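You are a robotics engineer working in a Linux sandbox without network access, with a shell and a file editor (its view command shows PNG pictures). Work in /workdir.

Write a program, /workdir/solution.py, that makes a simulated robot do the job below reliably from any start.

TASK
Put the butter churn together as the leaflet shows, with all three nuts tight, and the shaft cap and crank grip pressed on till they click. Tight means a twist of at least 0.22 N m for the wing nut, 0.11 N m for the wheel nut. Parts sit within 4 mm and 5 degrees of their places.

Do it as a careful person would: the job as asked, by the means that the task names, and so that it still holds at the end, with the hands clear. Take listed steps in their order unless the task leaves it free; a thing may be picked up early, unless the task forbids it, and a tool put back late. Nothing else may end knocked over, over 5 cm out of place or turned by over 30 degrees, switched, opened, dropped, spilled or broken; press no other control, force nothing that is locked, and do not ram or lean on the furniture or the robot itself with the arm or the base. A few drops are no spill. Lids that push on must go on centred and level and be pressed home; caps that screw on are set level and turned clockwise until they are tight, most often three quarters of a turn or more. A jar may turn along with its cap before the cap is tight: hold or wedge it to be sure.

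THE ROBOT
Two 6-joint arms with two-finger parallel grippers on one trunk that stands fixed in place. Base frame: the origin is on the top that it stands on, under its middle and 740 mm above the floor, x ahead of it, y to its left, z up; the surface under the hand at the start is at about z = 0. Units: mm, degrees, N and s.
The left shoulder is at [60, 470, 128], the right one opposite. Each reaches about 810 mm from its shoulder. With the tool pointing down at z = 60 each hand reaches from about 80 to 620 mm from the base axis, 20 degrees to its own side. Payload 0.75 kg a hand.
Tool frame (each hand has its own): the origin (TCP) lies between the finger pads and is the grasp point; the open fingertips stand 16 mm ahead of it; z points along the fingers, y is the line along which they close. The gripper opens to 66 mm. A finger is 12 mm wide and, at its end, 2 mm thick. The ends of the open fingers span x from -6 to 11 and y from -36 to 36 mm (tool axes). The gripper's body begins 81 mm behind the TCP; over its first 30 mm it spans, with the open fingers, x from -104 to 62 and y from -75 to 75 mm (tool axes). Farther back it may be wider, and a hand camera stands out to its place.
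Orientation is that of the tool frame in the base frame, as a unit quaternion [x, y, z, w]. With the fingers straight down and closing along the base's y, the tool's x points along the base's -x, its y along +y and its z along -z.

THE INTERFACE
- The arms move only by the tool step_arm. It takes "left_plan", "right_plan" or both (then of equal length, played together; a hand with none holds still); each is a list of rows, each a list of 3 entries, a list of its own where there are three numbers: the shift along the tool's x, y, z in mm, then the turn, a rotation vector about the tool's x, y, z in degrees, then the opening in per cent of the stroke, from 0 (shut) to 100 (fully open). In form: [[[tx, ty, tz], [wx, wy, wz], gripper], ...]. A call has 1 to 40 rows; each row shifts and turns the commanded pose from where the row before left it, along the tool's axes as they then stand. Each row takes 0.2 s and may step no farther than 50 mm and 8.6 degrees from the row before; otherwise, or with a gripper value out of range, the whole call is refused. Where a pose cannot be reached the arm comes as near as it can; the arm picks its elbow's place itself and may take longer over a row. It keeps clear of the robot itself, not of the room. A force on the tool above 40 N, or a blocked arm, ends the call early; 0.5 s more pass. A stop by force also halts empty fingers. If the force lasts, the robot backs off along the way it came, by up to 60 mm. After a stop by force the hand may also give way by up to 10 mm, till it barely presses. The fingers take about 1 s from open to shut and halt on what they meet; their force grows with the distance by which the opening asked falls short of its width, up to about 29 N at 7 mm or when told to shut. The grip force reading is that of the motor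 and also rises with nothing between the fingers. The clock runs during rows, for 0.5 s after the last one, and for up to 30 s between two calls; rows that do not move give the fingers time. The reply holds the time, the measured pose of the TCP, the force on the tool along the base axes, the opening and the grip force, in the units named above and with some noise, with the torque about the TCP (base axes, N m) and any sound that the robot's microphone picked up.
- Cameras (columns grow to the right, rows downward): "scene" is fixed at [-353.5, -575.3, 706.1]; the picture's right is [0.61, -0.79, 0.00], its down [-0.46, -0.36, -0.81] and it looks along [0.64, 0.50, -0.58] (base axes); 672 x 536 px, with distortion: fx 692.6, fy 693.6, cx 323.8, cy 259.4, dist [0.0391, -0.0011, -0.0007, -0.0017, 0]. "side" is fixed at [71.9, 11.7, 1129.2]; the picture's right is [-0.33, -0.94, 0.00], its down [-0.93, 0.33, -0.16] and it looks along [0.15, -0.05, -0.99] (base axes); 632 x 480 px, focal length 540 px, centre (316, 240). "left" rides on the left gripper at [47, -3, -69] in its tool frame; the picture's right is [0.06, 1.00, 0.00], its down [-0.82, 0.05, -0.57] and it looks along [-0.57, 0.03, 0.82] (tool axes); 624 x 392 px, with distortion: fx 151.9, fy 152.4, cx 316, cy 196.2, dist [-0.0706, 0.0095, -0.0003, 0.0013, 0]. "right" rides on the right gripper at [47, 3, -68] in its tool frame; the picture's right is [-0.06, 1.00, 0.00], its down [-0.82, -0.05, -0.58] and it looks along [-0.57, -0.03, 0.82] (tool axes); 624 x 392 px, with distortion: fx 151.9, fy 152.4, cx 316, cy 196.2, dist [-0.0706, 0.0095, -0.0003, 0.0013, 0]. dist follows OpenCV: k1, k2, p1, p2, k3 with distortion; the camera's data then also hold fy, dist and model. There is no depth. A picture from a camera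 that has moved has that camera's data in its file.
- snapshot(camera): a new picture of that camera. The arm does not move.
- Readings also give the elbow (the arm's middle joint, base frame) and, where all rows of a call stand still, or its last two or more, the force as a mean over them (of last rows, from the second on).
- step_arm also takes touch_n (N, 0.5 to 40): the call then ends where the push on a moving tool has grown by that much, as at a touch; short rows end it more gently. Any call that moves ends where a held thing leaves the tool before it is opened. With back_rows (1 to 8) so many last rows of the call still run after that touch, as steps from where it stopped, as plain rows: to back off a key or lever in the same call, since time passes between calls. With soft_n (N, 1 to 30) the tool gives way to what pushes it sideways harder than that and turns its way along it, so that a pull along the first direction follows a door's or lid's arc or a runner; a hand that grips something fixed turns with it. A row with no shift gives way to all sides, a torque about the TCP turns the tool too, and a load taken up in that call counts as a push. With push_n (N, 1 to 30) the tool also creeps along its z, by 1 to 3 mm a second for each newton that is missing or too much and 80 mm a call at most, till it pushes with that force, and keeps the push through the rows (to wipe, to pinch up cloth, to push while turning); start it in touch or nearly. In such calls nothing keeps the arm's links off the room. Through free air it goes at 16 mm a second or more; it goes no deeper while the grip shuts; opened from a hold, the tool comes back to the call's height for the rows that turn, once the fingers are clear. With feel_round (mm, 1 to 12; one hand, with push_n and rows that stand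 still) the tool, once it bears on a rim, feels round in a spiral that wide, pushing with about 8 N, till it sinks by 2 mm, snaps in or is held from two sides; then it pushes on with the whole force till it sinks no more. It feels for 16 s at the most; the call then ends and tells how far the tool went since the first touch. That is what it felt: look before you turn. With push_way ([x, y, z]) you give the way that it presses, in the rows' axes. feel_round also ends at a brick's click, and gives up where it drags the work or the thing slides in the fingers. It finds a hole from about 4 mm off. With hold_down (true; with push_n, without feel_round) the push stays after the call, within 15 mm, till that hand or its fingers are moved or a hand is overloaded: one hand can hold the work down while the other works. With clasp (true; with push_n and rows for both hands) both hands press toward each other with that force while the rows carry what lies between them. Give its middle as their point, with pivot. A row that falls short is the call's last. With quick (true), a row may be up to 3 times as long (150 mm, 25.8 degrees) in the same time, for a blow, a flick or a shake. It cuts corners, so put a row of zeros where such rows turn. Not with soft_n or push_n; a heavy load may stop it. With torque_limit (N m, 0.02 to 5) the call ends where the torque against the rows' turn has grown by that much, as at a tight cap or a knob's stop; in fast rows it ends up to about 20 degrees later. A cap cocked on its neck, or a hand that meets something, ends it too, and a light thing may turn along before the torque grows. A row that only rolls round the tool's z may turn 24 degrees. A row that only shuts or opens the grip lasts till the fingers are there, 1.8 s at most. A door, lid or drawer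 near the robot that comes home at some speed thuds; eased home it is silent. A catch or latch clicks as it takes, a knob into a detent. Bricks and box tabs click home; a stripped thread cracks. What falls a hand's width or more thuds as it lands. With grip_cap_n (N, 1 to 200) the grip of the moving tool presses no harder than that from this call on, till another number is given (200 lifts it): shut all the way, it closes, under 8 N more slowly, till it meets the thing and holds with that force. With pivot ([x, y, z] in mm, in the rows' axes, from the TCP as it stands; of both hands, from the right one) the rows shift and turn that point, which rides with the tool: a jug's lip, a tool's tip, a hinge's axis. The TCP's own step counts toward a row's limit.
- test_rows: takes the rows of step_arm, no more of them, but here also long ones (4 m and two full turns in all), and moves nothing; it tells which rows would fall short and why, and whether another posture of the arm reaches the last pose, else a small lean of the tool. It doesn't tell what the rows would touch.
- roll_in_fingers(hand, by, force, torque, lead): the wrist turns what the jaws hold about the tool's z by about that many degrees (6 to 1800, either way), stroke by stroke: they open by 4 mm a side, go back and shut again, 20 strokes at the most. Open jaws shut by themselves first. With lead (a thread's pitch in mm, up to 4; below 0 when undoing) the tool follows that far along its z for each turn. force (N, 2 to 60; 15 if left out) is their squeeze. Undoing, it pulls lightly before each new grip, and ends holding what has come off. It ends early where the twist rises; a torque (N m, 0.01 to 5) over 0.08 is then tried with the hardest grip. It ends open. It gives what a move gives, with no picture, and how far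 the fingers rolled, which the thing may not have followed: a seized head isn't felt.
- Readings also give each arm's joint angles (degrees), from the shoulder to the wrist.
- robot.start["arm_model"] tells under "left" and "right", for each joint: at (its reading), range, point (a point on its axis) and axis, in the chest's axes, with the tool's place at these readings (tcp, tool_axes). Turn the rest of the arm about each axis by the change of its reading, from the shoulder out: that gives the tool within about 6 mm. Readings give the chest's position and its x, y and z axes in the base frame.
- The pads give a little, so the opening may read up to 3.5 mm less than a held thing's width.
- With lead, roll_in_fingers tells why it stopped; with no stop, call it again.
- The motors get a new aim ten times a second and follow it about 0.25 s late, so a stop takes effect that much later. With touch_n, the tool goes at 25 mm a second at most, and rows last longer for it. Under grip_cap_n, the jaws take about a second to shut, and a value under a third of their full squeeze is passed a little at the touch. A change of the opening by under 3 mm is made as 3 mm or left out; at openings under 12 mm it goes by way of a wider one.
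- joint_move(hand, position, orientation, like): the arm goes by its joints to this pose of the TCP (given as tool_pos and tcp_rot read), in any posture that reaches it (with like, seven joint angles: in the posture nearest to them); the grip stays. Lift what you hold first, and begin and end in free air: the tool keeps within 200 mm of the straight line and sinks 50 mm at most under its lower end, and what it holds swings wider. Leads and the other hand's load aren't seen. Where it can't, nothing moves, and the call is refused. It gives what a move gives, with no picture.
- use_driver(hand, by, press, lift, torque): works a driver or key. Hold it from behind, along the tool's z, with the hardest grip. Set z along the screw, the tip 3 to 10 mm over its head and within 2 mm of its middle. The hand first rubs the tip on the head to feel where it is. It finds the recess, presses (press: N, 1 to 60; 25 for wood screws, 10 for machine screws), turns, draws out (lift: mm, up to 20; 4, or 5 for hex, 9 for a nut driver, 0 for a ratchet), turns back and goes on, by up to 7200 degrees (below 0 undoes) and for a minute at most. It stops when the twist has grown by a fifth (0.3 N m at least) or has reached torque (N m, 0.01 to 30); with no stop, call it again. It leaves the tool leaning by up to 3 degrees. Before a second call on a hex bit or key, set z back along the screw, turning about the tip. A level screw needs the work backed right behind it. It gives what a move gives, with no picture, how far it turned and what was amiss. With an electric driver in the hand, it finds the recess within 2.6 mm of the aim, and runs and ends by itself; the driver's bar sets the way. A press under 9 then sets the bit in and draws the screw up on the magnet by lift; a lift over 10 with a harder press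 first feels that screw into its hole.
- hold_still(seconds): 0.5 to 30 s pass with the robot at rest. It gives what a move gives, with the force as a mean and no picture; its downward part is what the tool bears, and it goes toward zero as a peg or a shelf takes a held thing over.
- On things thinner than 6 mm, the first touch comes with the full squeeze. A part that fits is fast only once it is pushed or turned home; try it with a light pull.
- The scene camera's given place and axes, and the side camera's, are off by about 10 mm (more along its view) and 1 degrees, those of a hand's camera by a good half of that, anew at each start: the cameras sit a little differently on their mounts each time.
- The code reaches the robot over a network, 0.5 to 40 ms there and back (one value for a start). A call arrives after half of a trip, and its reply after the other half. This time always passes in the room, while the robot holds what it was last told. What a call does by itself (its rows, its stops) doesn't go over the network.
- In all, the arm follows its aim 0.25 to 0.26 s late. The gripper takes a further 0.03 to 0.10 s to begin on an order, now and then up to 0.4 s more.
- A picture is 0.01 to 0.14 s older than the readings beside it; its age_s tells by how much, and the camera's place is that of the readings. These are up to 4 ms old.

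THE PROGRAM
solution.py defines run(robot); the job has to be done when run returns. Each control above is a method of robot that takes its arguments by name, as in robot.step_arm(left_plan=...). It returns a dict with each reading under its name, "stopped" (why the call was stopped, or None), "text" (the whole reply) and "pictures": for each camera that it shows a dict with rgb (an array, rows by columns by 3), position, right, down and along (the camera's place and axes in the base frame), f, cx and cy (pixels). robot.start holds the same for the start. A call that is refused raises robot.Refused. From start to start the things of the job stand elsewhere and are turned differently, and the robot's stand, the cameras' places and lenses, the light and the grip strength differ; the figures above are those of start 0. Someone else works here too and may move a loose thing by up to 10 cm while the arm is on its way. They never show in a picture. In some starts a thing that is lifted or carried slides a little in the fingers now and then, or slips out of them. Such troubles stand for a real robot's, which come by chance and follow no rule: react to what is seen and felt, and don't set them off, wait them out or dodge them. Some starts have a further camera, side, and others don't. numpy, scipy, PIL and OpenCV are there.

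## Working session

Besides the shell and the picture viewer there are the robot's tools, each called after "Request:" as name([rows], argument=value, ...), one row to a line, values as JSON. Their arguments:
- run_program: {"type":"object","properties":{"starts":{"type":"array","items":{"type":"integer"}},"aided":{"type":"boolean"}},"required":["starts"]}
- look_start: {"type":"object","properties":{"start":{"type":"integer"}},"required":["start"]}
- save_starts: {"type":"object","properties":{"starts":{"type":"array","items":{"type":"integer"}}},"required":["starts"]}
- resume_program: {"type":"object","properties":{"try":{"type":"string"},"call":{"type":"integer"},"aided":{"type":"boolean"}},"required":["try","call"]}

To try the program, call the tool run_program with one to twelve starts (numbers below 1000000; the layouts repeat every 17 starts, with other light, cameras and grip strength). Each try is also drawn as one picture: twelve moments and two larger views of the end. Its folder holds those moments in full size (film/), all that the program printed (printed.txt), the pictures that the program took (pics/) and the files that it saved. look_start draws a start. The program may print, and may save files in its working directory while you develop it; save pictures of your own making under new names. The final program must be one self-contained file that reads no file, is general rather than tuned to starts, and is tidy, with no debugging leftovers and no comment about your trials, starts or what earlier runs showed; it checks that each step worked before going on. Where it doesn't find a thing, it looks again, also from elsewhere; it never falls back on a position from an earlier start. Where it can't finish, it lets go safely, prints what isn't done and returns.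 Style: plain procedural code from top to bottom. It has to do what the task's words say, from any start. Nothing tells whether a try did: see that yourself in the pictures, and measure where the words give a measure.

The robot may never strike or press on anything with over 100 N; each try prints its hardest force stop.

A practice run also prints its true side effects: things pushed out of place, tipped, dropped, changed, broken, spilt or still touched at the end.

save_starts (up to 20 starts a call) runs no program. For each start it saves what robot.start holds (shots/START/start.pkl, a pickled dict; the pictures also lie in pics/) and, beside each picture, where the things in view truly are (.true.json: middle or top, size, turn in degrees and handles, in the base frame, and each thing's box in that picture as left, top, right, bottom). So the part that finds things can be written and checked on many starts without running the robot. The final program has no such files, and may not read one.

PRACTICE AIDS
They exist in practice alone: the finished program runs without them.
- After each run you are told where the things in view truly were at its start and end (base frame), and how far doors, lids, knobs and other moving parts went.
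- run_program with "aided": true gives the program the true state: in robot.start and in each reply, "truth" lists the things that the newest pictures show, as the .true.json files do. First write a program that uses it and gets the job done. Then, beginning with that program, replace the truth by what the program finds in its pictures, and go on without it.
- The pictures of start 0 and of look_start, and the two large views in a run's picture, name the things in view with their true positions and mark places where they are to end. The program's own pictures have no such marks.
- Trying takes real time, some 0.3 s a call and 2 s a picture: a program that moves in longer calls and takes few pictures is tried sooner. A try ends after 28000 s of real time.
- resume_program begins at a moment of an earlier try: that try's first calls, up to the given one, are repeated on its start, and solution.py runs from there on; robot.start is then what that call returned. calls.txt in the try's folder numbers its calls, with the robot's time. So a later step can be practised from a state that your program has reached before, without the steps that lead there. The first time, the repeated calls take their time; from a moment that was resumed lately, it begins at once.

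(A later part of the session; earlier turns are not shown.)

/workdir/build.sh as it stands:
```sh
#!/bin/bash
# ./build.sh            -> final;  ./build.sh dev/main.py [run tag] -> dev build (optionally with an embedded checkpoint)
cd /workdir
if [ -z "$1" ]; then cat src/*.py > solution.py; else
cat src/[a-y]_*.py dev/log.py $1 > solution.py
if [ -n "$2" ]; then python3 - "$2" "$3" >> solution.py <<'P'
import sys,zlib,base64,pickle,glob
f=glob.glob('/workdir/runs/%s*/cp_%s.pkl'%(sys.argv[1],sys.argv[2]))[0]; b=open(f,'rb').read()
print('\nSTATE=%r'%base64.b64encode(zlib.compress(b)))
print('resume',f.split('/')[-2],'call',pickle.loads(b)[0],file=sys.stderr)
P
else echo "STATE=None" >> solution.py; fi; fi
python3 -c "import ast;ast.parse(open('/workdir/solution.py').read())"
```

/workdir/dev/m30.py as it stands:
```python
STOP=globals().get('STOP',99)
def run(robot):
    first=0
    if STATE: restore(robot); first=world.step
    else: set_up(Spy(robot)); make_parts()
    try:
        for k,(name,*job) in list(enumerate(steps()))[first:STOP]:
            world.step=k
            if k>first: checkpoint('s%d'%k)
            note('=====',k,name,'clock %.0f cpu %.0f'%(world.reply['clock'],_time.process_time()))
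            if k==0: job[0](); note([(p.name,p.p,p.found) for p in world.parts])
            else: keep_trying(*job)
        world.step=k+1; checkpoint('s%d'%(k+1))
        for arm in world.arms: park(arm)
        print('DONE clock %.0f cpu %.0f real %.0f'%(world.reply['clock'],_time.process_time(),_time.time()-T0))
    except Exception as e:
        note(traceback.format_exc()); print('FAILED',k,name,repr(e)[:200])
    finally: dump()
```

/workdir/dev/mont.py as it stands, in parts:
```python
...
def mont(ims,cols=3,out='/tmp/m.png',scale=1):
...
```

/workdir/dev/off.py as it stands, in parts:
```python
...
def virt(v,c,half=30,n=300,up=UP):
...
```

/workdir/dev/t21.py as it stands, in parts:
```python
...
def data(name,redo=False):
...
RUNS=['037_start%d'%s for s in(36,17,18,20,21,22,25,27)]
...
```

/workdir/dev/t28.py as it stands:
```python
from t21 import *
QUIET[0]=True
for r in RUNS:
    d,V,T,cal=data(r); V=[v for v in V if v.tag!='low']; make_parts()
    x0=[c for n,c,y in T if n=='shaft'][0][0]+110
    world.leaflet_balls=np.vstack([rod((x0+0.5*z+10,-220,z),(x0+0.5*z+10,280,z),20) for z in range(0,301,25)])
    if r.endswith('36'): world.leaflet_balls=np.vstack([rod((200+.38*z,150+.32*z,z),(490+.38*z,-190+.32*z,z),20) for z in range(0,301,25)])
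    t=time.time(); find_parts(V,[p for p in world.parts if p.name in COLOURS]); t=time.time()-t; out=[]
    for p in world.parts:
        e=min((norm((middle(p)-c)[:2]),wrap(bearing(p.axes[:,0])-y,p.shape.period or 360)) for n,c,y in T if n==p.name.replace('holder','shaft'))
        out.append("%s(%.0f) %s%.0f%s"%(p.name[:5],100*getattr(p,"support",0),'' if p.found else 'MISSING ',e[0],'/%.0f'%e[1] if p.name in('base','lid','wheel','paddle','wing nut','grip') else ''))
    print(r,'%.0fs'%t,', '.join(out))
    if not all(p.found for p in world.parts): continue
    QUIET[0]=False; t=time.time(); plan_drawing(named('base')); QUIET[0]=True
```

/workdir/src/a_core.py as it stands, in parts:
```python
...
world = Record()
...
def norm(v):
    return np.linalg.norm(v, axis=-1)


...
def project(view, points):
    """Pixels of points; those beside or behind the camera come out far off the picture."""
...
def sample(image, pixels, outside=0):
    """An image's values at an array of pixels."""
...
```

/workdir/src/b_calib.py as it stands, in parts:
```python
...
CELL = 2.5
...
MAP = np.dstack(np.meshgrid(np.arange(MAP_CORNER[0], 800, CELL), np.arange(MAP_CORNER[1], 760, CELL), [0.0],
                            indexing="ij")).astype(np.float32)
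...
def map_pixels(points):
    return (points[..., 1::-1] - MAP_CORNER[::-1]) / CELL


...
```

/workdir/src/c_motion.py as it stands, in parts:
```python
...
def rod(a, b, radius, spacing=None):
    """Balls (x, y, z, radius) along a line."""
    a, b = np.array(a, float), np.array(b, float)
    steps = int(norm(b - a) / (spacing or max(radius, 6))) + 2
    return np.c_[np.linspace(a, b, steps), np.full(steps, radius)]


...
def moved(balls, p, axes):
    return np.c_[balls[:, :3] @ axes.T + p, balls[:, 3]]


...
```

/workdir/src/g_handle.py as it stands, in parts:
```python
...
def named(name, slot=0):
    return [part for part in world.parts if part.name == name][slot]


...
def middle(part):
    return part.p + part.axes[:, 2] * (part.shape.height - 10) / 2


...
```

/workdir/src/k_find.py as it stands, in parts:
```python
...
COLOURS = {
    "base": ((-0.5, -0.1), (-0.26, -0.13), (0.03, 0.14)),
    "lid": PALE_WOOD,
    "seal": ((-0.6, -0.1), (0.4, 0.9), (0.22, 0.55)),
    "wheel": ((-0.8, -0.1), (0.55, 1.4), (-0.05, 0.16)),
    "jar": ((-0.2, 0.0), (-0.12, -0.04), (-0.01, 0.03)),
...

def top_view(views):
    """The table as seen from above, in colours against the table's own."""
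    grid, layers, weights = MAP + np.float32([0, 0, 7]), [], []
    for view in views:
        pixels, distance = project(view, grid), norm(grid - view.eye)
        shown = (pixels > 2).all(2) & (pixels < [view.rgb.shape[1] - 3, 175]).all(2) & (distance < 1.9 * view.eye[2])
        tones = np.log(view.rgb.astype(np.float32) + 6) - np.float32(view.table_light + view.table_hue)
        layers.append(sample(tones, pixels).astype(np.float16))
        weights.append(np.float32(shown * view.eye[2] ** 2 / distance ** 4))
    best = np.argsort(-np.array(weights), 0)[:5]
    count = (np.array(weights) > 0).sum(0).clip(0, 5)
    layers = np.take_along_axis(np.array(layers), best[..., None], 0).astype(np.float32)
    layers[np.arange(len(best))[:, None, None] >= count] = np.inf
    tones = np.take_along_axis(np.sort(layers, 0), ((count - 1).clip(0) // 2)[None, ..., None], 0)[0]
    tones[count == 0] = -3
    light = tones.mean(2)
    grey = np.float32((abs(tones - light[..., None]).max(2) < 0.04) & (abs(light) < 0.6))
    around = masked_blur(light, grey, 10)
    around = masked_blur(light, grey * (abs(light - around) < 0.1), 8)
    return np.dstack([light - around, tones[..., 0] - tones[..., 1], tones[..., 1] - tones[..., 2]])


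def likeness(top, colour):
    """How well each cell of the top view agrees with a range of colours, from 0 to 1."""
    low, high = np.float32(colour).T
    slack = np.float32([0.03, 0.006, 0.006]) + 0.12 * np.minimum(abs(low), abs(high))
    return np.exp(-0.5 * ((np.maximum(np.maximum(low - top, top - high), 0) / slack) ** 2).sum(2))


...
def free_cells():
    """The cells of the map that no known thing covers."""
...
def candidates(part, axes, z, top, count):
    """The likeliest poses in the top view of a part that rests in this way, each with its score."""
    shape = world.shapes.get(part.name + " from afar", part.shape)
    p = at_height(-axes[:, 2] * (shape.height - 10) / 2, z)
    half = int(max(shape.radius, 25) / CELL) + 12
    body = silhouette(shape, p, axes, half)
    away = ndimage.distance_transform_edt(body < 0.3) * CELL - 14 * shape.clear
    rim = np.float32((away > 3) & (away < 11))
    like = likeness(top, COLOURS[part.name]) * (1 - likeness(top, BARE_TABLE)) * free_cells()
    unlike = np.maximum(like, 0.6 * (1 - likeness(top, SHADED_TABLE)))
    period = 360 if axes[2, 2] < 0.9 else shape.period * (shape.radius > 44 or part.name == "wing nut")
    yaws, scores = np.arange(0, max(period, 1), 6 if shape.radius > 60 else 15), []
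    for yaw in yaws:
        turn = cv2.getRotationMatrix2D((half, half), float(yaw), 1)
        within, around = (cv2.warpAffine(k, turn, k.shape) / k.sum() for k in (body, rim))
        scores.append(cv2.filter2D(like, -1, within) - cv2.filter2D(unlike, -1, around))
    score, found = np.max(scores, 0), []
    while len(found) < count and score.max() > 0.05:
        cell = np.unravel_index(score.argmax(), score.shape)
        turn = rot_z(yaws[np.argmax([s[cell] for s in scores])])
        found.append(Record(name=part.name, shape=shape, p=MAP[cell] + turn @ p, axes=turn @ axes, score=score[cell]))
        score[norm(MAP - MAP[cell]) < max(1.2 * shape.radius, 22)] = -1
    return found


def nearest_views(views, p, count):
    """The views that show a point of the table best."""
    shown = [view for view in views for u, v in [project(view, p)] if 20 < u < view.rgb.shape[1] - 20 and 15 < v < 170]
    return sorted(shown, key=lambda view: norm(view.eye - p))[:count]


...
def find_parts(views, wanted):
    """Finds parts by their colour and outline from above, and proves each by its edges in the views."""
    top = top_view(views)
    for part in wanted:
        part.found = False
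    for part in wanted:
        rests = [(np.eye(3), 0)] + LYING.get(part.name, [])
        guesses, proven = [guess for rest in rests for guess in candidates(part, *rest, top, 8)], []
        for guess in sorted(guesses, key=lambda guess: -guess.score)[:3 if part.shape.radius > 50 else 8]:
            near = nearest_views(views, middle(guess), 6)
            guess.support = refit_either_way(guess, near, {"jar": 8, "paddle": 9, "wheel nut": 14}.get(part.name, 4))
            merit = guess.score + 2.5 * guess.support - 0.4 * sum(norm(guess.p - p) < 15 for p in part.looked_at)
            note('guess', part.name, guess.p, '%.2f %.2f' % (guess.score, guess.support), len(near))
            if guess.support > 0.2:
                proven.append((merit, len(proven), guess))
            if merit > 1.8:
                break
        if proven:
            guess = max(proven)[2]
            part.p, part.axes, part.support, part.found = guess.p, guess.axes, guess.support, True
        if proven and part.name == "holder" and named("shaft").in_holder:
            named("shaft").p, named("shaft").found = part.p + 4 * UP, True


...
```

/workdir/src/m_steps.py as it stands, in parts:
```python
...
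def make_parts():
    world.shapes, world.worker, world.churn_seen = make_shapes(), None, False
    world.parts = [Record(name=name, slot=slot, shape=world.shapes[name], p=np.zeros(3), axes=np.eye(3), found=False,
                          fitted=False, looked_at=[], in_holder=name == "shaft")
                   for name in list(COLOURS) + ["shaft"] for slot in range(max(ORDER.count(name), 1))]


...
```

```bash
cd /workdir; python3 - <<'E'
s=open('src/k_find.py').read()
s=s.replace("if guess.support > 0.2:\n                proven.append((merit, len(proven), guess))\n            if merit > 1.8:\n                break","if guess.support > 0.2 and sample(free_cells(), map_pixels(middle(guess))) > 0.5:\n                proven.append((merit, len(proven), guess))\n                if merit > 1.8:\n                    break")
open('src/k_find.py','w').write(s)
E
cd dev; cat > t30.py <<'E'
from t21 import *
r=RUNS[1]
d,V,T,cal=data(r); V=[v for v in V if v.tag!='low']; make_parts()
x0=[c for n,c,y in T if n=='shaft'][0][0]+110
world.leaflet_balls=np.vstack([rod((x0+0.5*z+10,-220,z),(x0+0.5*z+10,280,z),20) for z in range(0,301,25)])
find_parts(V,[p for p in world.parts if p.name in ('base','lid','seal','wheel','jar','paddle')])
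c=[c for n,c,y in T if n=='paddle']; print(c)
top=top_view(V); l,a,b=np.moveaxis(top,2,0); g=l-a/3+b/3; im=np.clip(np.exp(np.dstack([g+a,g,g-b]))*130,0,255).astype('u1')
c=max(c,key=lambda c:c[0]); u,v=map_pixels(c)
mont([cv2.resize(cv2.getRectSubPix(x,(80,80),(float(u),float(v))),(300,300)) for x in (im,(likeness(top,COLOURS['paddle'])*free_cells()*255).astype('u1'))]+[virt(v,c,70)[0] for v in nearest_views(V,c,3)],5)
E
python3 t30.py
```

```text
   guess base [365.19   1.1    0.  ] 0.61 0.61 6
   guess lid [ 396.88 -252.72    0.  ] 0.76 0.70 6
   guess seal [213.   154.57   0.  ] 0.75 0.92 6
   guess wheel [ 110.26 -104.54    0.  ] 0.74 0.39 6
   guess jar [369.94 244.16   0.  ] 0.50 0.40 6
   guess jar [457.33 286.77   0.  ] 0.16 0.08 3
   guess jar [322.23 292.64   0.  ] 0.06 -0.01 6
   guess paddle [247.37 398.58   0.  ] 0.33 0.52 6
   guess paddle [480.7   43.59   0.  ] 0.25 0.00 6
   guess paddle [468.26 160.     0.  ] 0.20 0.07 6
   guess paddle [ 351.81 -448.8     0.  ] 0.11 0.01 6
   guess paddle [478.04  91.15   0.  ] 0.10 0.10 6
   guess paddle [ 158.07 -346.39    0.  ] 0.08 0.08 6
   guess paddle [499.36 309.59   0.  ] 0.06 0.09 4
   guess paddle [480.7   43.59   0.  ] 0.25 0.00 6
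   guess paddle [468.26 160.     0.  ] 0.20 0.07 6
   guess paddle [ 351.81 -448.8     0.  ] 0.11 0.01 6
   guess paddle [478.04  91.15   0.  ] 0.10 0.10 6
   guess paddle [ 158.07 -346.39    0.  ] 0.08 0.08 6
   guess paddle [499.36 309.59   0.  ] 0.06 0.09 4
[array([484., 286.,  15.]), array([241., 400.,  15.])]
```

View /tmp/m.png

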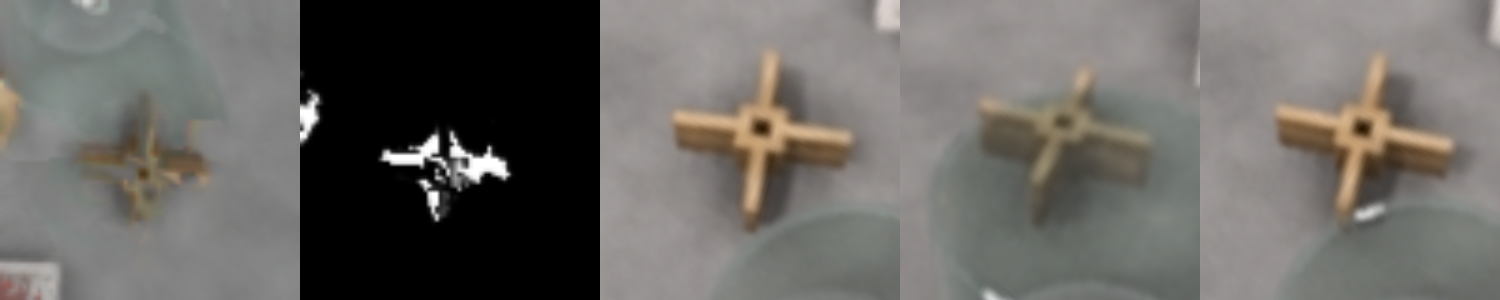

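```bash
cd /workdir; python3 - <<'E'
s=open('src/k_find.py').read()
old=s[s.index("def top_view"):s.index("    light = tones.mean(2)")]
new='''def open_pixels(view):
    """The pixels of a view that neither the hand nor the jar hides."""
    mask, jar = np.zeros(view.rgb.shape[:2], np.uint8), named("jar")
    mask[2:175, 2:-2] = 1
    if jar.found:
        rims = project(view, moved(jar.shape.balls, jar.p, jar.axes)[:, :3])
        cv2.fillPoly(mask, [cv2.convexHull(rims.astype(np.int32))], 0)
    return mask


def top_view(views):
    """The table as seen from above, in colours against the table's own: the median of the five best views of each cell."""
    grid, layers, weights = MAP + np.float32([0, 0, 7]), [], []
    for view in views:
        pixels, distance = project(view, grid), norm(grid - view.eye)
        shown = sample(open_pixels(view), pixels) * (distance < 1.9 * view.eye[2])
        tones = np.log(view.rgb.astype(np.float32) + 6) - np.float32(view.table_light + view.table_hue)
        layers.append(sample(tones, pixels).astype(np.float16))
        weights.append(np.float32(shown * view.eye[2] ** 2 / distance ** 4))
    best = np.argsort(-np.array(weights), 0)[:5]
    count = (np.array(weights) > 0).sum(0).clip(0, 5)
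    layers = np.take_along_axis(np.array(layers), best[..., None], 0).astype(np.float32)
    layers[np.arange(len(best))[:, None, None] >= count] = np.inf
    tones = np.take_along_axis(np.sort(layers, 0), ((count - 1).clip(0) // 2)[None, ..., None], 0)[0]
    tones[count == 0] = -3
'''
s=s.replace(old,new)
s=s.replace("* CELL - 14 * shape.clear",'* CELL - {"jar": 14, "paddle": 7}.get(part.name, 0)')
s=s.replace('''    top = top_view(views)
    for part in wanted:
        part.found = False
''','''    for part in wanted:
        part.found = False
    top = top_view(views)
''')
s=s.replace('''        if proven and part.name == "holder" and''','''        if proven and part.name == "jar":
            top = top_view(views)
        if proven and part.name == "holder" and''')
open('src/k_find.py','w').write(s)
E
cd dev; python3 t28.py | cut -c1-330; cd ..; ./build.sh dev/m30.py
```

```text
037_start36 17s base(61) 1/-0, lid(75) 6/-0, seal(87) 5, wheel(56) 6/2, jar(41) 2, paddl(60) 5/-0, paddl(49) 5/-1, holde(49) 5, grip(75) 1/179, cork(60) 0, pinio(49) 1, wing (52) 3/-1, wing (46) 4/0, space(70) 2, cap(54) 1, wheel(42) 2, shaft(0) 5
   plans [('right', 1.8, 0, 0, []), ('right', np.float64(5.1), 60, 7, []), ('right', np.float64(5.2), 30, 4, []), ('right', np.float64(6.8), 90, 10, [])]
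037_start17 17s base(61) 3/-1, lid(70) 9/-1, seal(92) 2, wheel(39) 3/-4, jar(40) 5, paddl(48) 7/-1, paddl(52) 7/-1, holde(52) 7, grip(77) 5/179, cork(66) 5, pinio(59) 9, wing (45) 9/0, wing (48) 10/-1, space(67) 8, cap(64) 1, wheel(58) 8, shaft(0) 7
   plans [('left', 4.2, 110, 11, ['seal', 'jar', 'grip']), ('right', 4.6, 110, 11, ['lid']), ('left', 5.3, 30, 17, ['seal', 'jar', 'grip']), ('left', 5.8, 120, 32, ['lid', 'seal', 'cap'])]
037_start18 18s base(62) 5/1, lid(76) 6/0, seal(92) 5, wheel(62) 8/2, jar(43) 4, paddl(63) 6/0, paddl(62) 3/1, holde(59) 6, grip(75) 7/-180, cork(74) 5, pinio(62) 7, wing (46) 8/-0, wing (54) 15/1, space(72) 10, cap(66) 6, wheel(45) 9, shaft(0) 6
   plans [('left', 0.0, 0, 0, []), ('left', 1.1, 30, 6, []), ('left', 1.5, 60, 12, []), ('left', 3.3, 90, 17, ['jar'])]
037_start20 21s base(61) 2/-0, lid(69) 1/-0, seal(87) 2, wheel(53) 4/-2, jar(41) 2, paddl(59) 2/1, paddl(48) 1/1, holde(55) 0, grip(75) 3/179, cork(66) 3, pinio(62) 3, wing (41) 1/1, wing (35) 6/7, space(67) 2, cap(48) 2, wheel(34) 3, shaft(0) 0
   plans [('left', 2.2, 100, 10, ['jar']), ('left', 3.2, 30, 15, ['jar']), ('left', 4.5, 60, 20, ['jar', 'grip']), ('right', 4.8, 150, 15, ['lid', 'grip'])]
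037_start21 19s base(58) 5/-0, lid(74) 2/-0, seal(82) 8, wheel(48) 2/-0, jar(38) 6, paddl(58) 7/-1, paddl(60) 8/-0, holde(53) 5, grip(68) 6/179, cork(64) 5, pinio(61) 3, wing (47) 4/-0, wing (49) 3/-0, space(72) 4, cap(37) 7, wheel(35) 6, shaft(0) 5
   plans [('left', 0.0, 0, 0, []), ('left', 1.1, 30, 6, []), ('left', 1.4, 60, 11, []), ('left', 2.8, 90, 17, ['lid'])]
037_start22 18s base(59) 7/1, lid(69) 4/0, seal(87) 5, wheel(60) 8/3, jar(36) 6, paddl(53) 5/1, paddl(58) 3/-0, holde(54) 4, grip(78) 7/-180, cork(67) 6, pinio(55) 9, wing (53) 10/1, wing (47) 12/1, space(71) 9, cap(58) 6, wheel(34) 8, shaft(0) 4
   plans [('left', 0.5, 70, 7, []), ('left', 1.5, 30, 12, []), ('left', 1.9, 60, 18, []), ('left', 4.2, 90, 23, ['grip', 'wing nut'])]
037_start25 17s base(56) 2/-0, lid(71) 6/0, seal(88) 2, wheel(38) 3/-1, jar(36) 2, paddl(57) 1/-0, paddl(62) 1/-0, holde(50) 3, grip(77) 3/-180, cork(62) 3, pinio(48) 4, wing (48) 2/-1, wing (51) 5/-1, space(69) 3, cap(62) 3, wheel(33) 5, shaft(0) 3
   plans [('left', 3.3, 120, 12, ['seal', 'jar']), ('right', 3.8, 40, 4, ['wheel']), ('left', 5.4, 30, 18, ['seal', 'wheel', 'jar']), ('right', 5.5, 30, 10, ['wheel', 'grip'])]
037_start27 19s base(51) 2/1, lid(66) 6/-0, seal(83) 1, wheel(52) 4/1, jar(29) 2, paddl(48) 2/-0, paddl(52) 3/0, holde(50) 3, grip(69) 2/-179, cork(59) 3, pinio(53) 2, wing (41) 4/0, wing (31) 2/-1, space(54) 2, cap(59) 3, wheel(23) 7, shaft(0) 3
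   plans [('left', 0.1, 20, 2, []), ('left', 2.2, 30, 8, ['wing nut']), ('left', 2.6, 60, 13, ['wing nut']), ('left', 4.0, 90, 19, ['cork', 'wing nut'])]
```

```bash
cd /workdir; python3 -m pyflakes solution.py 2>&1 | head; cat > dev/undef.py <<'E'
import ast,sys,builtins,symtable
src=open(sys.argv[1]).read(); top=symtable.symtable(src,'s','exec')
defined={s.get_name() for s in top.get_symbols() if s.is_assigned() or s.is_imported() or s.is_namespace()}|set(dir(builtins))
used=set()
def walk(t):
    for s in t.get_symbols():
        if s.is_referenced() and (s.is_global() or t is top):
            used.add(s.get_name())
            if s.get_name() not in defined: print('undefined',s.get_name(),'in',t.get_name())
    for c in t.get_children(): walk(c)
walk(top)
if len(sys.argv)>2: print('unused',sorted(defined-used-set(dir(builtins))))
E
python3 dev/undef.py solution.py
```

```text
python3.13: No module named pyflakes
```

Request:
run_program(starts=[20,18,36], aided=true)

```text
start 20: the program ran to its end; ended at 1876 s after 892 calls; force stops 0; side effects: none; picture: runs/038_start20/film.png
truly, at the start (base frame, mm): churn base middle [345.0, 8.0, 74.0], turned 163.0 degrees; churn jar middle [234.0, 219.0, 56.0], turned 54.0 degrees; churn shaft middle [450.0, 180.0, 83.0], turned -90.0 degrees; churn paddle middle [385.0, 270.0, 15.0], turned -170.0 degrees; churn paddle middle [687.0, 360.0, 15.0], turned -118.0 degrees; seal ring middle [446.0, 506.0, 7.0], turned -11.0 degrees; churn lid middle [359.0, -189.0, 28.0], turned -87.0 degrees; small pinion middle [395.0, -498.0, 8.0], turned 93.0 degrees; spacer bush middle [610.0, -447.0, 6.0], turned 155.0 degrees; crank wheel middle [183.0, -215.0, 14.0], turned -62.0 degrees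; cork stopper middle [314.0, -309.0, 13.0], turned 13.0 degrees; wing nut middle [292.0, -364.0, 8.0], turned 102.0 degrees; wing nut middle [638.0, -345.0, 8.0], turned 174.0 degrees; shaft cap middle [494.0, 277.0, 8.0], turned -179.0 degrees; wheel nut middle [448.0, -333.0, 11.0], turned 69.0 degrees; crank grip middle [145.0, -26.0, 10.0], turned -14.0 degrees
truly, at the end (base frame, mm): churn base middle [294.0, 65.0, 74.0], turned 140.0 degrees; churn jar middle [294.0, 64.0, 66.0], turned 55.0 degrees; churn shaft middle [294.0, 65.0, 96.0], turned -102.0 degrees; churn paddle middle [294.0, 65.0, 92.0], turned 168.0 degrees; churn paddle middle [294.0, 64.0, 62.0], turned 168.0 degrees; seal ring middle [294.0, 63.0, 118.0], turned -86.0 degrees; churn lid middle [296.0, 67.0, 152.0], turned -40.0 degrees; small pinion middle [395.0, -498.0, 8.0], turned 93.0 degrees; spacer bush middle [610.0, -447.0, 6.0], turned 155.0 degrees; crank wheel middle [183.0, -215.0, 14.0], turned -62.0 degrees; cork stopper middle [388.0, -271.0, 13.0], turned 2.0 degrees; wing nut middle [299.0, 459.0, 10.0], turned 1.0 degrees; wing nut middle [638.0, -345.0, 8.0], turned 174.0 degrees; shaft cap middle [494.0, 277.0, 8.0], turned -179.0 degrees; wheel nut middle [448.0, -333.0, 11.0], turned 69.0 degrees; crank grip middle [77.0, 206.0, 10.0], turned -161.0 degrees
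Trying again: the fingers have not got hold of the wing nut
Trying again: the wing nut cannot be taken
Trying again: the wing nut cannot be taken
Trying again: the wing nut cannot be taken
Trying again: the wing nut cannot be taken
FAILED 8 the wing nut Trouble('the wing nut cannot be taken')

start 18: the program ran to its end; ended at 1606 s after 767 calls; force stops 0; side effects: none; picture: runs/038_start18/film.png
truly, at the start (base frame, mm): churn base middle [322.0, 83.0, 74.0], turned -91.0 degrees; churn jar middle [165.0, 25.0, 56.0], turned 11.0 degrees; churn shaft middle [400.0, 230.0, 83.0], turned -90.0 degrees; churn paddle middle [415.0, 350.0, 15.0], turned -83.0 degrees; churn paddle middle [120.0, 182.0, 15.0], turned 112.0 degrees; seal ring middle [329.0, 479.0, 7.0], turned -18.0 degrees; churn lid middle [215.0, -184.0, 28.0], turned -121.0 degrees; small pinion middle [454.0, 59.0, 8.0], turned 6.0 degrees; spacer bush middle [322.0, -406.0, 6.0], turned -164.0 degrees; crank wheel middle [392.0, -261.0, 14.0], turned -150.0 degrees; cork stopper middle [319.0, 228.0, 13.0], turned 67.0 degrees; wing nut middle [408.0, -129.0, 8.0], turned 61.0 degrees; wing nut middle [503.0, -363.0, 8.0], turned -71.0 degrees; shaft cap middle [437.0, 121.0, 8.0], turned 0.0 degrees; wheel nut middle [490.0, -255.0, 11.0], turned 15.0 degrees; crank grip middle [419.0, -55.0, 10.0], turned 168.0 degrees
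truly, at the end (base frame, mm): churn base middle [309.0, 95.0, 74.0], turned -94.0 degrees; churn jar middle [309.0, 94.0, 66.0], turned 6.0 degrees; churn shaft middle [309.0, 94.0, 96.0], turned -107.0 degrees; churn paddle middle [309.0, 94.0, 62.0], turned -17.0 degrees; churn paddle middle [309.0, 94.0, 92.0], turned 163.0 degrees; seal ring middle [310.0, 95.0, 118.0], turned -80.0 degrees; churn lid middle [313.0, 95.0, 152.0], turned -94.0 degrees; small pinion middle [298.0, 315.0, 8.0], turned 106.0 degrees; spacer bush middle [322.0, -406.0, 6.0], turned -164.0 degrees; crank wheel middle [392.0, -261.0, 14.0], turned -150.0 degrees; cork stopper middle [319.0, 228.0, 13.0], turned 67.0 degrees; wing nut middle [305.0, 23.0, 149.0], turned -85.0 degrees; wing nut middle [314.0, 167.0, 149.0], turned -159.0 degrees; wheel nut middle [490.0, -255.0, 11.0], turned 15.0 degrees; crank grip middle [335.0, -166.0, 24.0], turned 81.0 degrees; leaflet middle [588.0, 111.0, 133.0], turned -90.0 degrees
Trying again: the fingers have not got hold of the wing nut
Trying again: the wing nut is not on its thread
Trying again: the wing nut is not on its thread
Trying again: the wing nut is not on its thread
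Trying again: the wing nut cannot be reached
Trying again: the wing nut cannot be reached
FAILED 10 tightening the first wing nut Trouble('the wing nut cannot be reached')

start 36: the program ran to its end; ended at 786 s after 361 calls; force stops 0; side effects: none; picture: runs/038_start36/film.png
truly, at the start (base frame, mm): churn base middle [225.0, -70.0, 74.0], turned -167.0 degrees; churn jar middle [-70.0, -180.0, 56.0], turned -62.0 degrees; churn shaft middle [120.0, 92.0, 83.0], turned -45.0 degrees; churn paddle middle [91.0, 231.0, 15.0], turned 51.0 degrees; churn paddle middle [-38.0, 279.0, 15.0], turned -92.0 degrees; seal ring middle [-180.0, 126.0, 7.0], turned 6.0 degrees; churn lid middle [438.0, -435.0, 28.0], turned 15.0 degrees; small pinion middle [36.0, -258.0, 8.0], turned 24.0 degrees; spacer bush middle [394.0, -252.0, 6.0], turned 136.0 degrees; crank wheel middle [631.0, -143.0, 14.0], turned -21.0 degrees; cork stopper middle [112.0, -263.0, 13.0], turned -159.0 degrees; wing nut middle [272.0, -287.0, 8.0], turned 47.0 degrees; wing nut middle [108.0, -193.0, 8.0], turned 141.0 degrees; shaft cap middle [285.0, -336.0, 8.0], turned 115.0 degrees; wheel nut middle [368.0, -131.0, 11.0], turned -123.0 degrees; crank grip middle [320.0, -213.0, 10.0], turned -151.0 degrees
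truly, at the end (base frame, mm): churn base middle [225.0, -70.0, 74.0], turned -167.0 degrees; churn jar middle [225.0, -71.0, 66.0], turned -116.0 degrees; churn shaft middle [225.0, -71.0, 96.0], turned -65.0 degrees; churn paddle middle [225.0, -71.0, 92.0], turned -65.0 degrees; churn paddle middle [224.0, -71.0, 62.0], turned 115.0 degrees; seal ring middle [185.0, 72.0, 20.0], turned 95.0 degrees; churn lid middle [438.0, -435.0, 28.0], turned 15.0 degrees; small pinion middle [36.0, -258.0, 8.0], turned 24.0 degrees; spacer bush middle [394.0, -252.0, 6.0], turned 136.0 degrees; crank wheel middle [631.0, -143.0, 14.0], turned -21.0 degrees; cork stopper middle [112.0, -263.0, 13.0], turned -159.0 degrees; wing nut middle [272.0, -287.0, 8.0], turned 47.0 degrees; wing nut middle [52.0, -187.0, 8.0], turned -62.0 degrees; shaft cap middle [285.0, -336.0, 8.0], turned 115.0 degrees; wheel nut middle [368.0, -131.0, 11.0], turned -123.0 degrees; crank grip middle [320.0, -213.0, 10.0], turned -151.0 degrees
Trying again: no clear way for the left arm
Trying again: no clear way for the left arm
Trying again: no clear way for the left arm
Trying again: no clear way for the left arm
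Trying again: no clear way for the left arm
FAILED 6 the seal Trouble('no clear way for the left arm')
```

```bash
cd /workdir; grep -v "guess\|^[0-9|]* \[cp\|pull \[" runs/038_start20/notes.txt | cut -c1-230 | head -150
```

```text
0|0 ===== 0 finding the parts clock 0 cpu 0
24|8 leaflet 424 242 -9 513.12 44.83
86|38 calibrated 30 0.85
86|38 leaflet 323 108 -9 540.5 30.92
90|40 examine wing nut 2 [ 641.36 -355.44    7.8 ] [0.09 1.   0.  ] 174.82 0.60 <at(292,-364) z0.0 y102.0 t90; at(638,-345) z0.0 y174.0 t90>
90|40 [('base', array([346.98,   6.87,   0.  ]), True), ('lid', array([ 358.05, -189.67,    0.  ]), True), ('seal', array([447.69, 504.99,   0.  ]), True), ('wheel', array([ 186.98, -214.63,    0.  ]), True), ('jar', array([236.02
90|40 ===== 1 placing the base clock 192 cpu 29
95|42 examine base 2 [346.87   6.73   0.  ] [0. 0. 1.] 162.6 0.65 <at(345,8) z0.0 y163.0 t0>
95|42 plans [('left', 2.2, 100, 10, ['jar']), ('left', 3.2, 30, 15, ['jar']), ('left', 4.5, 60, 20, ['jar', 'grip']), ('right', 4.8, 150, 15, ['lid', 'grip'])]
99|44 examine jar 2 [235.67 219.02   0.  ] [0. 0. 1.] 0.0 0.36 <at(234,219) z0.0 y54.0 t0>
99|44 shift jar left 0 0 [235.67 219.02   0.  ] -> [240. 300.   0.] [0. 0. 1.]
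102|45 hover jar left 0 0.44
107|46 at grasp [-0.59 -1.05  1.67] 0.42 opening 3.2 3
109|47 hold jar [(array([-0.79,  1.61, -0.61]), array([ 0.55, -0.  , -0.66]), 0.49)]
112|47 set down [0.03 0.85 0.59] [1.1 0.8 7.3]
116|48 rests [240.17 300.62   0.  ] 0.43 <at(238,301) z0.0 y54.0 t0>
131|50 pulled True [11.23 -2.05  0.  ] 4.61 <at(294,65) z0.0 y140.0 t0>
135|52 examine base 2 [295.97  64.84   0.  ] [0. 0. 1.] 140.1 0.63 <at(294,65) z0.0 y140.0 t0>
135|52 plans [('left', -0.5, 0, 0, []), ('left', 0.5, 30, 5, []), ('left', 0.9, 60, 10, []), ('left', 1.2, 90, 15, [])]
135|52 cramped grip
140|54 examine grip 2 [170.9 -31.3   7.5] [-0.97  0.22  0.07] 167.17 0.68 <at(145,-26) z-2.0 y-14.0 t86>
140|54 shift grip left 0 0 [170.9 -31.3   7.5] -> [ 80.  180.    7.5] [0.05 1.   0.07]
144|55 hover grip left 0 0.75
148|56 at grasp [1.05 0.94 1.62] 0.75 opening 19.2 20.6
150|57 hold grip [(array([-0.39, -0.21, -0.52]), array([ 0.18, -0.72,  0.  ]), 0.85)]
153|57 set down [-0.9   0.76  0.7 ] [ 1.5  3.5 16.1]
157|58 rests [ 77.02 180.93   7.5 ] 0.88 <at(77,206) z-4.0 y-161.0 t86>
157|58 ===== 2 the jar clock 312 cpu 32
161|60 churn base 2 [ 0.27 -0.    0.  ] 0.11 0.65
165|62 examine jar 2 [239.33 300.08   0.  ] [0. 0. 1.] 0.0 0.34 <at(238,301) z0.0 y54.0 t0>
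168|63 hover jar left 0 0.48
174|64 at grasp [ 0.44 -0.18  0.89] 0.45 opening 3.2 3
176|65 hold jar [(array([ 2.07, -0.53,  0.04]), array([-0.02,  0.09, -1.72]), 0.44)]
180|66 hold jar [(array([-0.85,  0.49,  0.25]), array([ 0.06, -0.47, -0.06]), 0.51)]
181|66 gauge [ 0.43 -0.2   0.  ] miss [0.01 0.18 1.2 ] <rel(2,1) z15.0 y55.0 t0>
182|66 entered [ 1.1  -0.5  -5.54] [ 1.3 -0.2 -1. ]
183|66 down [ 1.12 -1.07 -0.32] [ 1.5 -2.2  6.1]
190|68 churn base 2 [-0.16 -0.01  0.  ] 0.17 0.56
190|68 seated? jar home [ 0.52 -1.41 -0.14] 0.55 high [ 0.3  -1.05  1.69] 0.50 tilt 0.3 <rel(-1,1) z10.0 y55.0 t0>
190|68 ===== 3 the shaft clock 371 cpu 34
194|70 examine shaft 2 [451.97 180.31   4.  ] [-0.  0.  1.] 4.12 0.54 <at(450,180) z4.0 y-90.0 t0>
197|71 hover shaft left 0 0.59
204|72 at grasp [-0.7  -0.6   2.15] 0.60 opening 6.8 7
206|73 hold shaft [(array([-4.06,  0.49, -0.03]), array([ 0.27, -2.01, -0.  ]), 0.58)]
209|74 hold shaft [(array([ 1.95, -0.07,  0.04]), array([ 0.06,  0.8 , -0.32]), 0.59)]
215|74 gauge [-0.19  0.52  0.  ] miss [ 0.3  -0.52  3.9 ] <rel(0,1) z44.0 y-106.0 t1>
216|74 entered [-0.47  0.41 -6.6 ] [ 1.5 -0.7  2. ]
217|74 down [ 0.55 -1.64  0.19] [ 2.9 -2.5  9.4]
226|77 churn base 3 [0.28 0.34 0.  ] -0.51 0.45
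226|77 seated? shaft home [-0.4  -0.31  0.66] 0.43 high [-0.46 -0.2   1.74] 0.43 tilt 0.2 <rel(-1,1) z17.0 y-106.0 t0>
226|77 ===== 4 the paddle clock 433 cpu 36
230|79 examine paddle 2 [688.64 359.57   0.  ] [0. 0. 1.] 62.46 0.71 <at(385,270) z0.0 y-170.0 t0; at(687,360) z0.0 y-118.0 t0>
233|80 hover paddle left -15 0.76
238|81 at grasp [-0.78  0.17  2.54] 0.77 opening 4.8 6
240|82 hold paddle [(array([ 0.85,  0.69, -0.27]), array([ 0.17,  0.6 , -0.41]), 0.75)]
243|83 hold paddle [(array([-0.06,  0.03,  0.01]), array([ 0.02, -0.19, -0.03]), 0.7)]
249|83 gauge [-0.11  0.38  0.  ] miss [ 0.25 -0.69 -1.39] <at(385,270) z0.0 y-170.0 t0; rel(0,0) z178.0 y163.0 t1>
250|83 entered [-0.39 -0.04 -6.7 ] [ 4.2 -4.2  1.4]
251|83 down [ 0.78 -0.87 52.52] [ 0.3 -1.   3.6]
260|86 churn base 3 [-0.03 -0.02  0.  ] 0.07 0.39
260|86 shaft [ 0.59 -1.55 16.5 ] [-0.  0.  1.] -16.69 0.25 <rel(-1,1) z17.0 y-106.0 t0>
260|86 seated? paddle home [-0.65 -0.2   0.76] 0.60 high [-0.65 -0.23  0.83] 0.60 tilt 0.5 <at(385,270) z0.0 y-170.0 t0; rel(-1,1) z47.0 y164.0 t0>
260|86 ===== 5 the paddle clock 502 cpu 37
264|88 examine paddle 2 [386.78 270.43   0.  ] [0. 0. 1.] 10.64 0.73 <at(385,270) z0.0 y-170.0 t0; rel(-1,1) z47.0 y164.0 t0>
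267|89 hover paddle left 0 0.81
272|90 at grasp [-0.79 -0.58  0.22] 0.81 opening 4.8 6
274|91 hold paddle [(array([-0.06,  0.62, -0.14]), array([ 0.22,  0.01, -0.11]), 0.76)]
278|92 hold paddle [(array([-0.05,  0.  , -0.04]), array([-0.09, -0.15, -0.12]), 0.69), (array([-0.07,  0.09, -0.41]), array([-0.22, -0.35, -0.15]), 0.69)]
284|92 gauge [-0.23 -0.15  0.  ] miss [-0.69  0.34  1.16] <rel(1,1) z177.0 y163.0 t0; rel(-1,1) z47.0 y164.0 t0>
285|92 entered [-0.99 -0.56 -7.44] [ 4.4 -6.5  2.2]
286|92 down [-3.24 -3.56 24.89] [ 0.6 -1.2  3.7]
295|95 churn base 3 [ 0.08 -0.45  0.  ] 0.26 0.41
295|95 shaft [ 0.67 -1.29 16.5 ] [-0.01  0.01  1.  ] -14.38 0.27 <rel(-1,1) z17.0 y-107.0 t0>
295|95 seated? paddle home [-0.25  0.25  0.79] 0.55 high [-0.41  0.2   0.93] 0.55 tilt 0.3 <rel(0,0) z77.0 y163.0 t0; rel(-1,1) z47.0 y163.0 t0>
295|95 ===== 6 the seal clock 562 cpu 39
299|97 examine seal 2 [447.46 505.48   0.  ] [0. 0. 1.] 0.0 0.93 <at(446,506) z0.0 y-11.0 t0>
302|98 hover seal left 0 0.91
308|99 at grasp [-1.5  -1.8  -0.34] 0.90 opening 11.0 11.6
310|100 hold seal [(array([-0.32,  1.03, -0.43]), array([ 0.41, -0.22, -0.18]), 0.91)]
314|101 hold seal [(array([-0.13,  0.13,  0.15]), array([-0.24, -0.23, -0.12]), 0.9)]
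320|101 gauge [0.38 0.39 0.  ] miss [-1.15 -1.02 -0.56] <rel(-1,2) z125.0 y-86.0 t1>
321|101 entered [-0.13 -0.94 -3.27] [ 1.9 -0.2  7.2]
322|101 down [ 0.14 -0.21 -0.39] [ 2.2 -2.3 12.8]
331|104 churn base 3 [ 0.09 -0.01  0.  ] -0.13 0.39
331|104 shaft [ 0.82 -1.32 16.5 ] [-0.01  0.01  1.  ] -17.29 0.38 <rel(-1,1) z17.0 y-107.0 t0>
331|104 seated? seal home [-0.46 -0.54  0.09] 0.87 high [-0.46 -0.54  0.11] 0.87 tilt 0.2 <rel(-1,2) z111.0 y-86.0 t0>
331|104 ===== 7 the lid clock 629 cpu 43
336|106 examine lid 2 [ 358.2  -189.25    0.  ] [0. 0. 1.] -87.11 0.70 <at(359,-189) z0.0 y-87.0 t0>
339|107 hover lid right 30 0.74
344|108 at grasp [ 0.28 -1.34 -0.09] 0.70 opening 22.4 24
346|109 hold lid [(array([-0.76,  0.17, -0.28]), array([ 0.18, -0.23, -0.08]), 0.76)]
350|110 hold lid [(array([-0.03, -0.01, -0.15]), array([-0.34, -0.27, -0.14]), 0.7)]
355|110 gauge [-0.18  0.18  0.  ] miss [ 0.42  0.16 -1.28] <rel(-2,-3) z179.0 y-40.0 t0>
356|110 entered [ 1.06 -0.13 -6.58] [ 6.9 11.8  1.1]
358|111 hold lid [(array([-0.04, -0.01, -0.07]), array([ 0.01, -0.03,  0.02]), 0.69)]
360|111 down [ 0.84  1.51 19.22] [3.  2.7 8.8]
370|114 churn base 3 [-0.04 -0.06  0.  ] 0.15 0.30
370|114 shaft [ 0.76 -1.28 16.5 ] [-0.01  0.01  1.  ] -15.69 0.09 <rel(0,0) z17.0 y-102.0 t0>
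370|114 seated? lid home [-0.43 -0.43 -0.11] 0.56 high [-0.43 -0.43 -0.11] 0.56 tilt 0.3 <rel(-0,-3) z125.0 y-40.0 t0>
370|114 ===== 8 the wing nut clock 702 cpu 45
375|116 examine wing nut 2 [ 285.69 -365.66    7.8 ] [0.98 0.2  0.  ] 101.42 0.60 <at(292,-364) z0.0 y102.0 t90; at(638,-345) z0.0 y174.0 t90>
375|116 shift wing nut right 0 0 [ 285.69 -365.66    7.8 ] -> [160.  -80.    7.8] [-0.02  1.    0.  ]
378|117 hover wing nut right 0 0.61
384|118 at grasp [-0.47 -0.43  0.87] 0.64 opening 34.8 36
386|119 hold wing nut [(array([-0.42,  0.23, -0.17]), array([-0.12,  0.86,  0.9 ]), 0.64)]
389|119 set down [-1.   -1.29  0.45] [-0.8 -0.3  7.9]
393|120 rests [161.79 -83.45   7.8 ] 0.53 <at(160,-73) z-6.0 y-180.0 t90; at(638,-345) z0.0 y174.0 t90>
397|122 examine wing nut 2 [162.22 -83.27   7.8 ] [0.08 1.   0.  ] 175.63 0.32 <at(160,-73) z-6.0 y-180.0 t90; at(638,-345) z0.0 y174.0 t90>
397|122 shift wing nut right 0 0 [162.22 -83.27   7.8 ] -> [160.  -80.    7.8] [0.08 1.   0.  ]
400|123 hover wing nut right 0 0.51
404|124 at grasp [-0.84  0.04  1.13] 0.50 opening 1.2 36
406|124 TROUBLE the fingers have not got hold of the wing nut
413|127 churn lid 3 [-0.35  0.4   0.  ] 0.11 0.63
413|127 shaft [ 0.79 -1.24 16.5 ] [-0.    0.01  1.  ] -11.24 0.37 <rel(0,0) z17.0 y-102.0 t0>
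418|129 examine wing nut 2 [164.59 -74.13   7.8 ] [-0.14 -0.99  0.  ] -8.12 0.08 <at(158,-93) z0.0 y-98.0 t0; at(638,-345) z0.0 y174.0 t90>
436|137 examine wing nut 2 [160.28 -92.99   0.  ] [0. 0. 1.] 81.91 0.54 <at(158,-93) z0.0 y-98.0 t0; at(638,-345) z0.0 y174.0 t90>
436|137 shift wing nut right 0 0 [160.28 -92.99   0.  ] -> [ 60. 100.   0.] [0. 0. 1.]
439|138 hover wing nut right 0 0.59
444|139 at grasp [ 0.11 -1.32  1.24] 0.60 opening 14.8 15.6
446|140 hold wing nut [(array([-1.28, -0.44,  0.02]), array([ 0.73, -0.86, -0.09]), 0.66)]
449|140 set down [-0.34  0.17  0.08] [-1.5  8.5 10.6]
453|141 rests [59.31 99.    0.  ] 0.55 <at(58,100) z0.0 y-98.0 t0; at(638,-345) z0.0 y174.0 t90>
458|143 examine wing nut 2 [60.29 99.26  0.  ] [0. 0. 1.] 83.59 0.55 <at(58,100) z0.0 y-98.0 t0; at(638,-345) z0.0 y174.0 t90>
458|143 shift wing nut right 0 0 [60.29 99.26  0.  ] -> [ 60. 100.   0.] [0. 0. 1.]
462|144 hover wing nut right 0 0.56
468|145 at grasp [-0.09 -0.64  1.86] 0.56 opening 14.8 15.6
470|146 hold wing nut [(array([-0.89, -0.31,  0.01]), array([ 0.49, -0.73,  0.  ]), 0.63)]
473|146 set down [ 0.24  0.45 -0.1 ] [-1.3  3.8  7.3]
477|147 rests [60.13 98.4   0.  ] 0.59 <at(59,99) z0.0 y-96.0 t0; at(638,-345) z0.0 y174.0 t90>
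482|149 examine wing nut 2 [61.11 98.    0.  ] [0. 0. 1.] 84.98 0.53 <at(59,99) z0.0 y-96.0 t0; at(638,-345) z0.0 y174.0 t90>
482|149 shift wing nut right 0 0 [61.11 98.    0.  ] -> [ 60. 100.   0.] [0. 0. 1.]
486|150 hover wing nut right 0 0.56
493|151 at grasp [ 0.93 -0.72  1.16] 0.55 opening 14.8 15.6
495|152 hold wing nut [(array([-0.79, -0.33,  0.01]), array([ 0.36, -0.65,  0.18]), 0.65)]
498|152 set down [-0.39 -0.39  0.11] [-1.   3.2  7.3]
502|153 rests [59.37 98.04  0.  ] 0.56 <at(58,99) z0.0 y-96.0 t0; at(638,-345) z0.0 y174.0 t90>
507|155 examine wing nut 2 [60.44 98.13  0.  ] [0. 0. 1.] 85.71 0.54 <at(58,99) z0.0 y-96.0 t0; at(638,-345) z0.0 y174.0 t90>
507|155 shift wing nut right 0 0 [60.44 98.13  0.  ] -> [ 60. 100.   0.] [0. 0. 1.]
511|156 hover wing nut right 0 0.53
515|157 at grasp [ 0.25 -0.28  1.16] 0.55 opening 14.8 15.6
517|158 hold wing nut [(array([-1.16, -0.33,  0.01]), array([ 0.55, -0.72,  0.01]), 0.61)]
520|158 set down [ 0.51 -0.86 -0.12] [-1.7  1.4  6.1]
524|159 rests [59.83 95.72  0.  ] 0.57 <at(59,97) z0.0 y-95.0 t0; at(638,-345) z0.0 y174.0 t90>
524|159 TROUBLE the wing nut cannot be taken
531|162 churn lid 3 [ 0.25 -0.11  0.  ] -0.07 0.63
531|162 shaft [ 0.74 -1.25 16.5 ] [-0.01  0.01  1.  ] -11.1 0.41 <rel(0,0) z17.0 y-102.0 t0>
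535|164 examine wing nut 2 [61.41 96.04  0.  ] [0. 0. 1.] 86.33 0.51 <at(59,97) z0.0 y-95.0 t0; at(638,-345) z0.0 y174.0 t90>
535|164 shift wing nut right 0 0 [61.41 96.04  0.  ] -> [ 60. 100.   0.] [0. 0. 1.]
539|165 hover wing nut right 0 0.56
544|166 at grasp [ 0.57 -1.62  3.08] 0.55 opening 14.8 15.6
```

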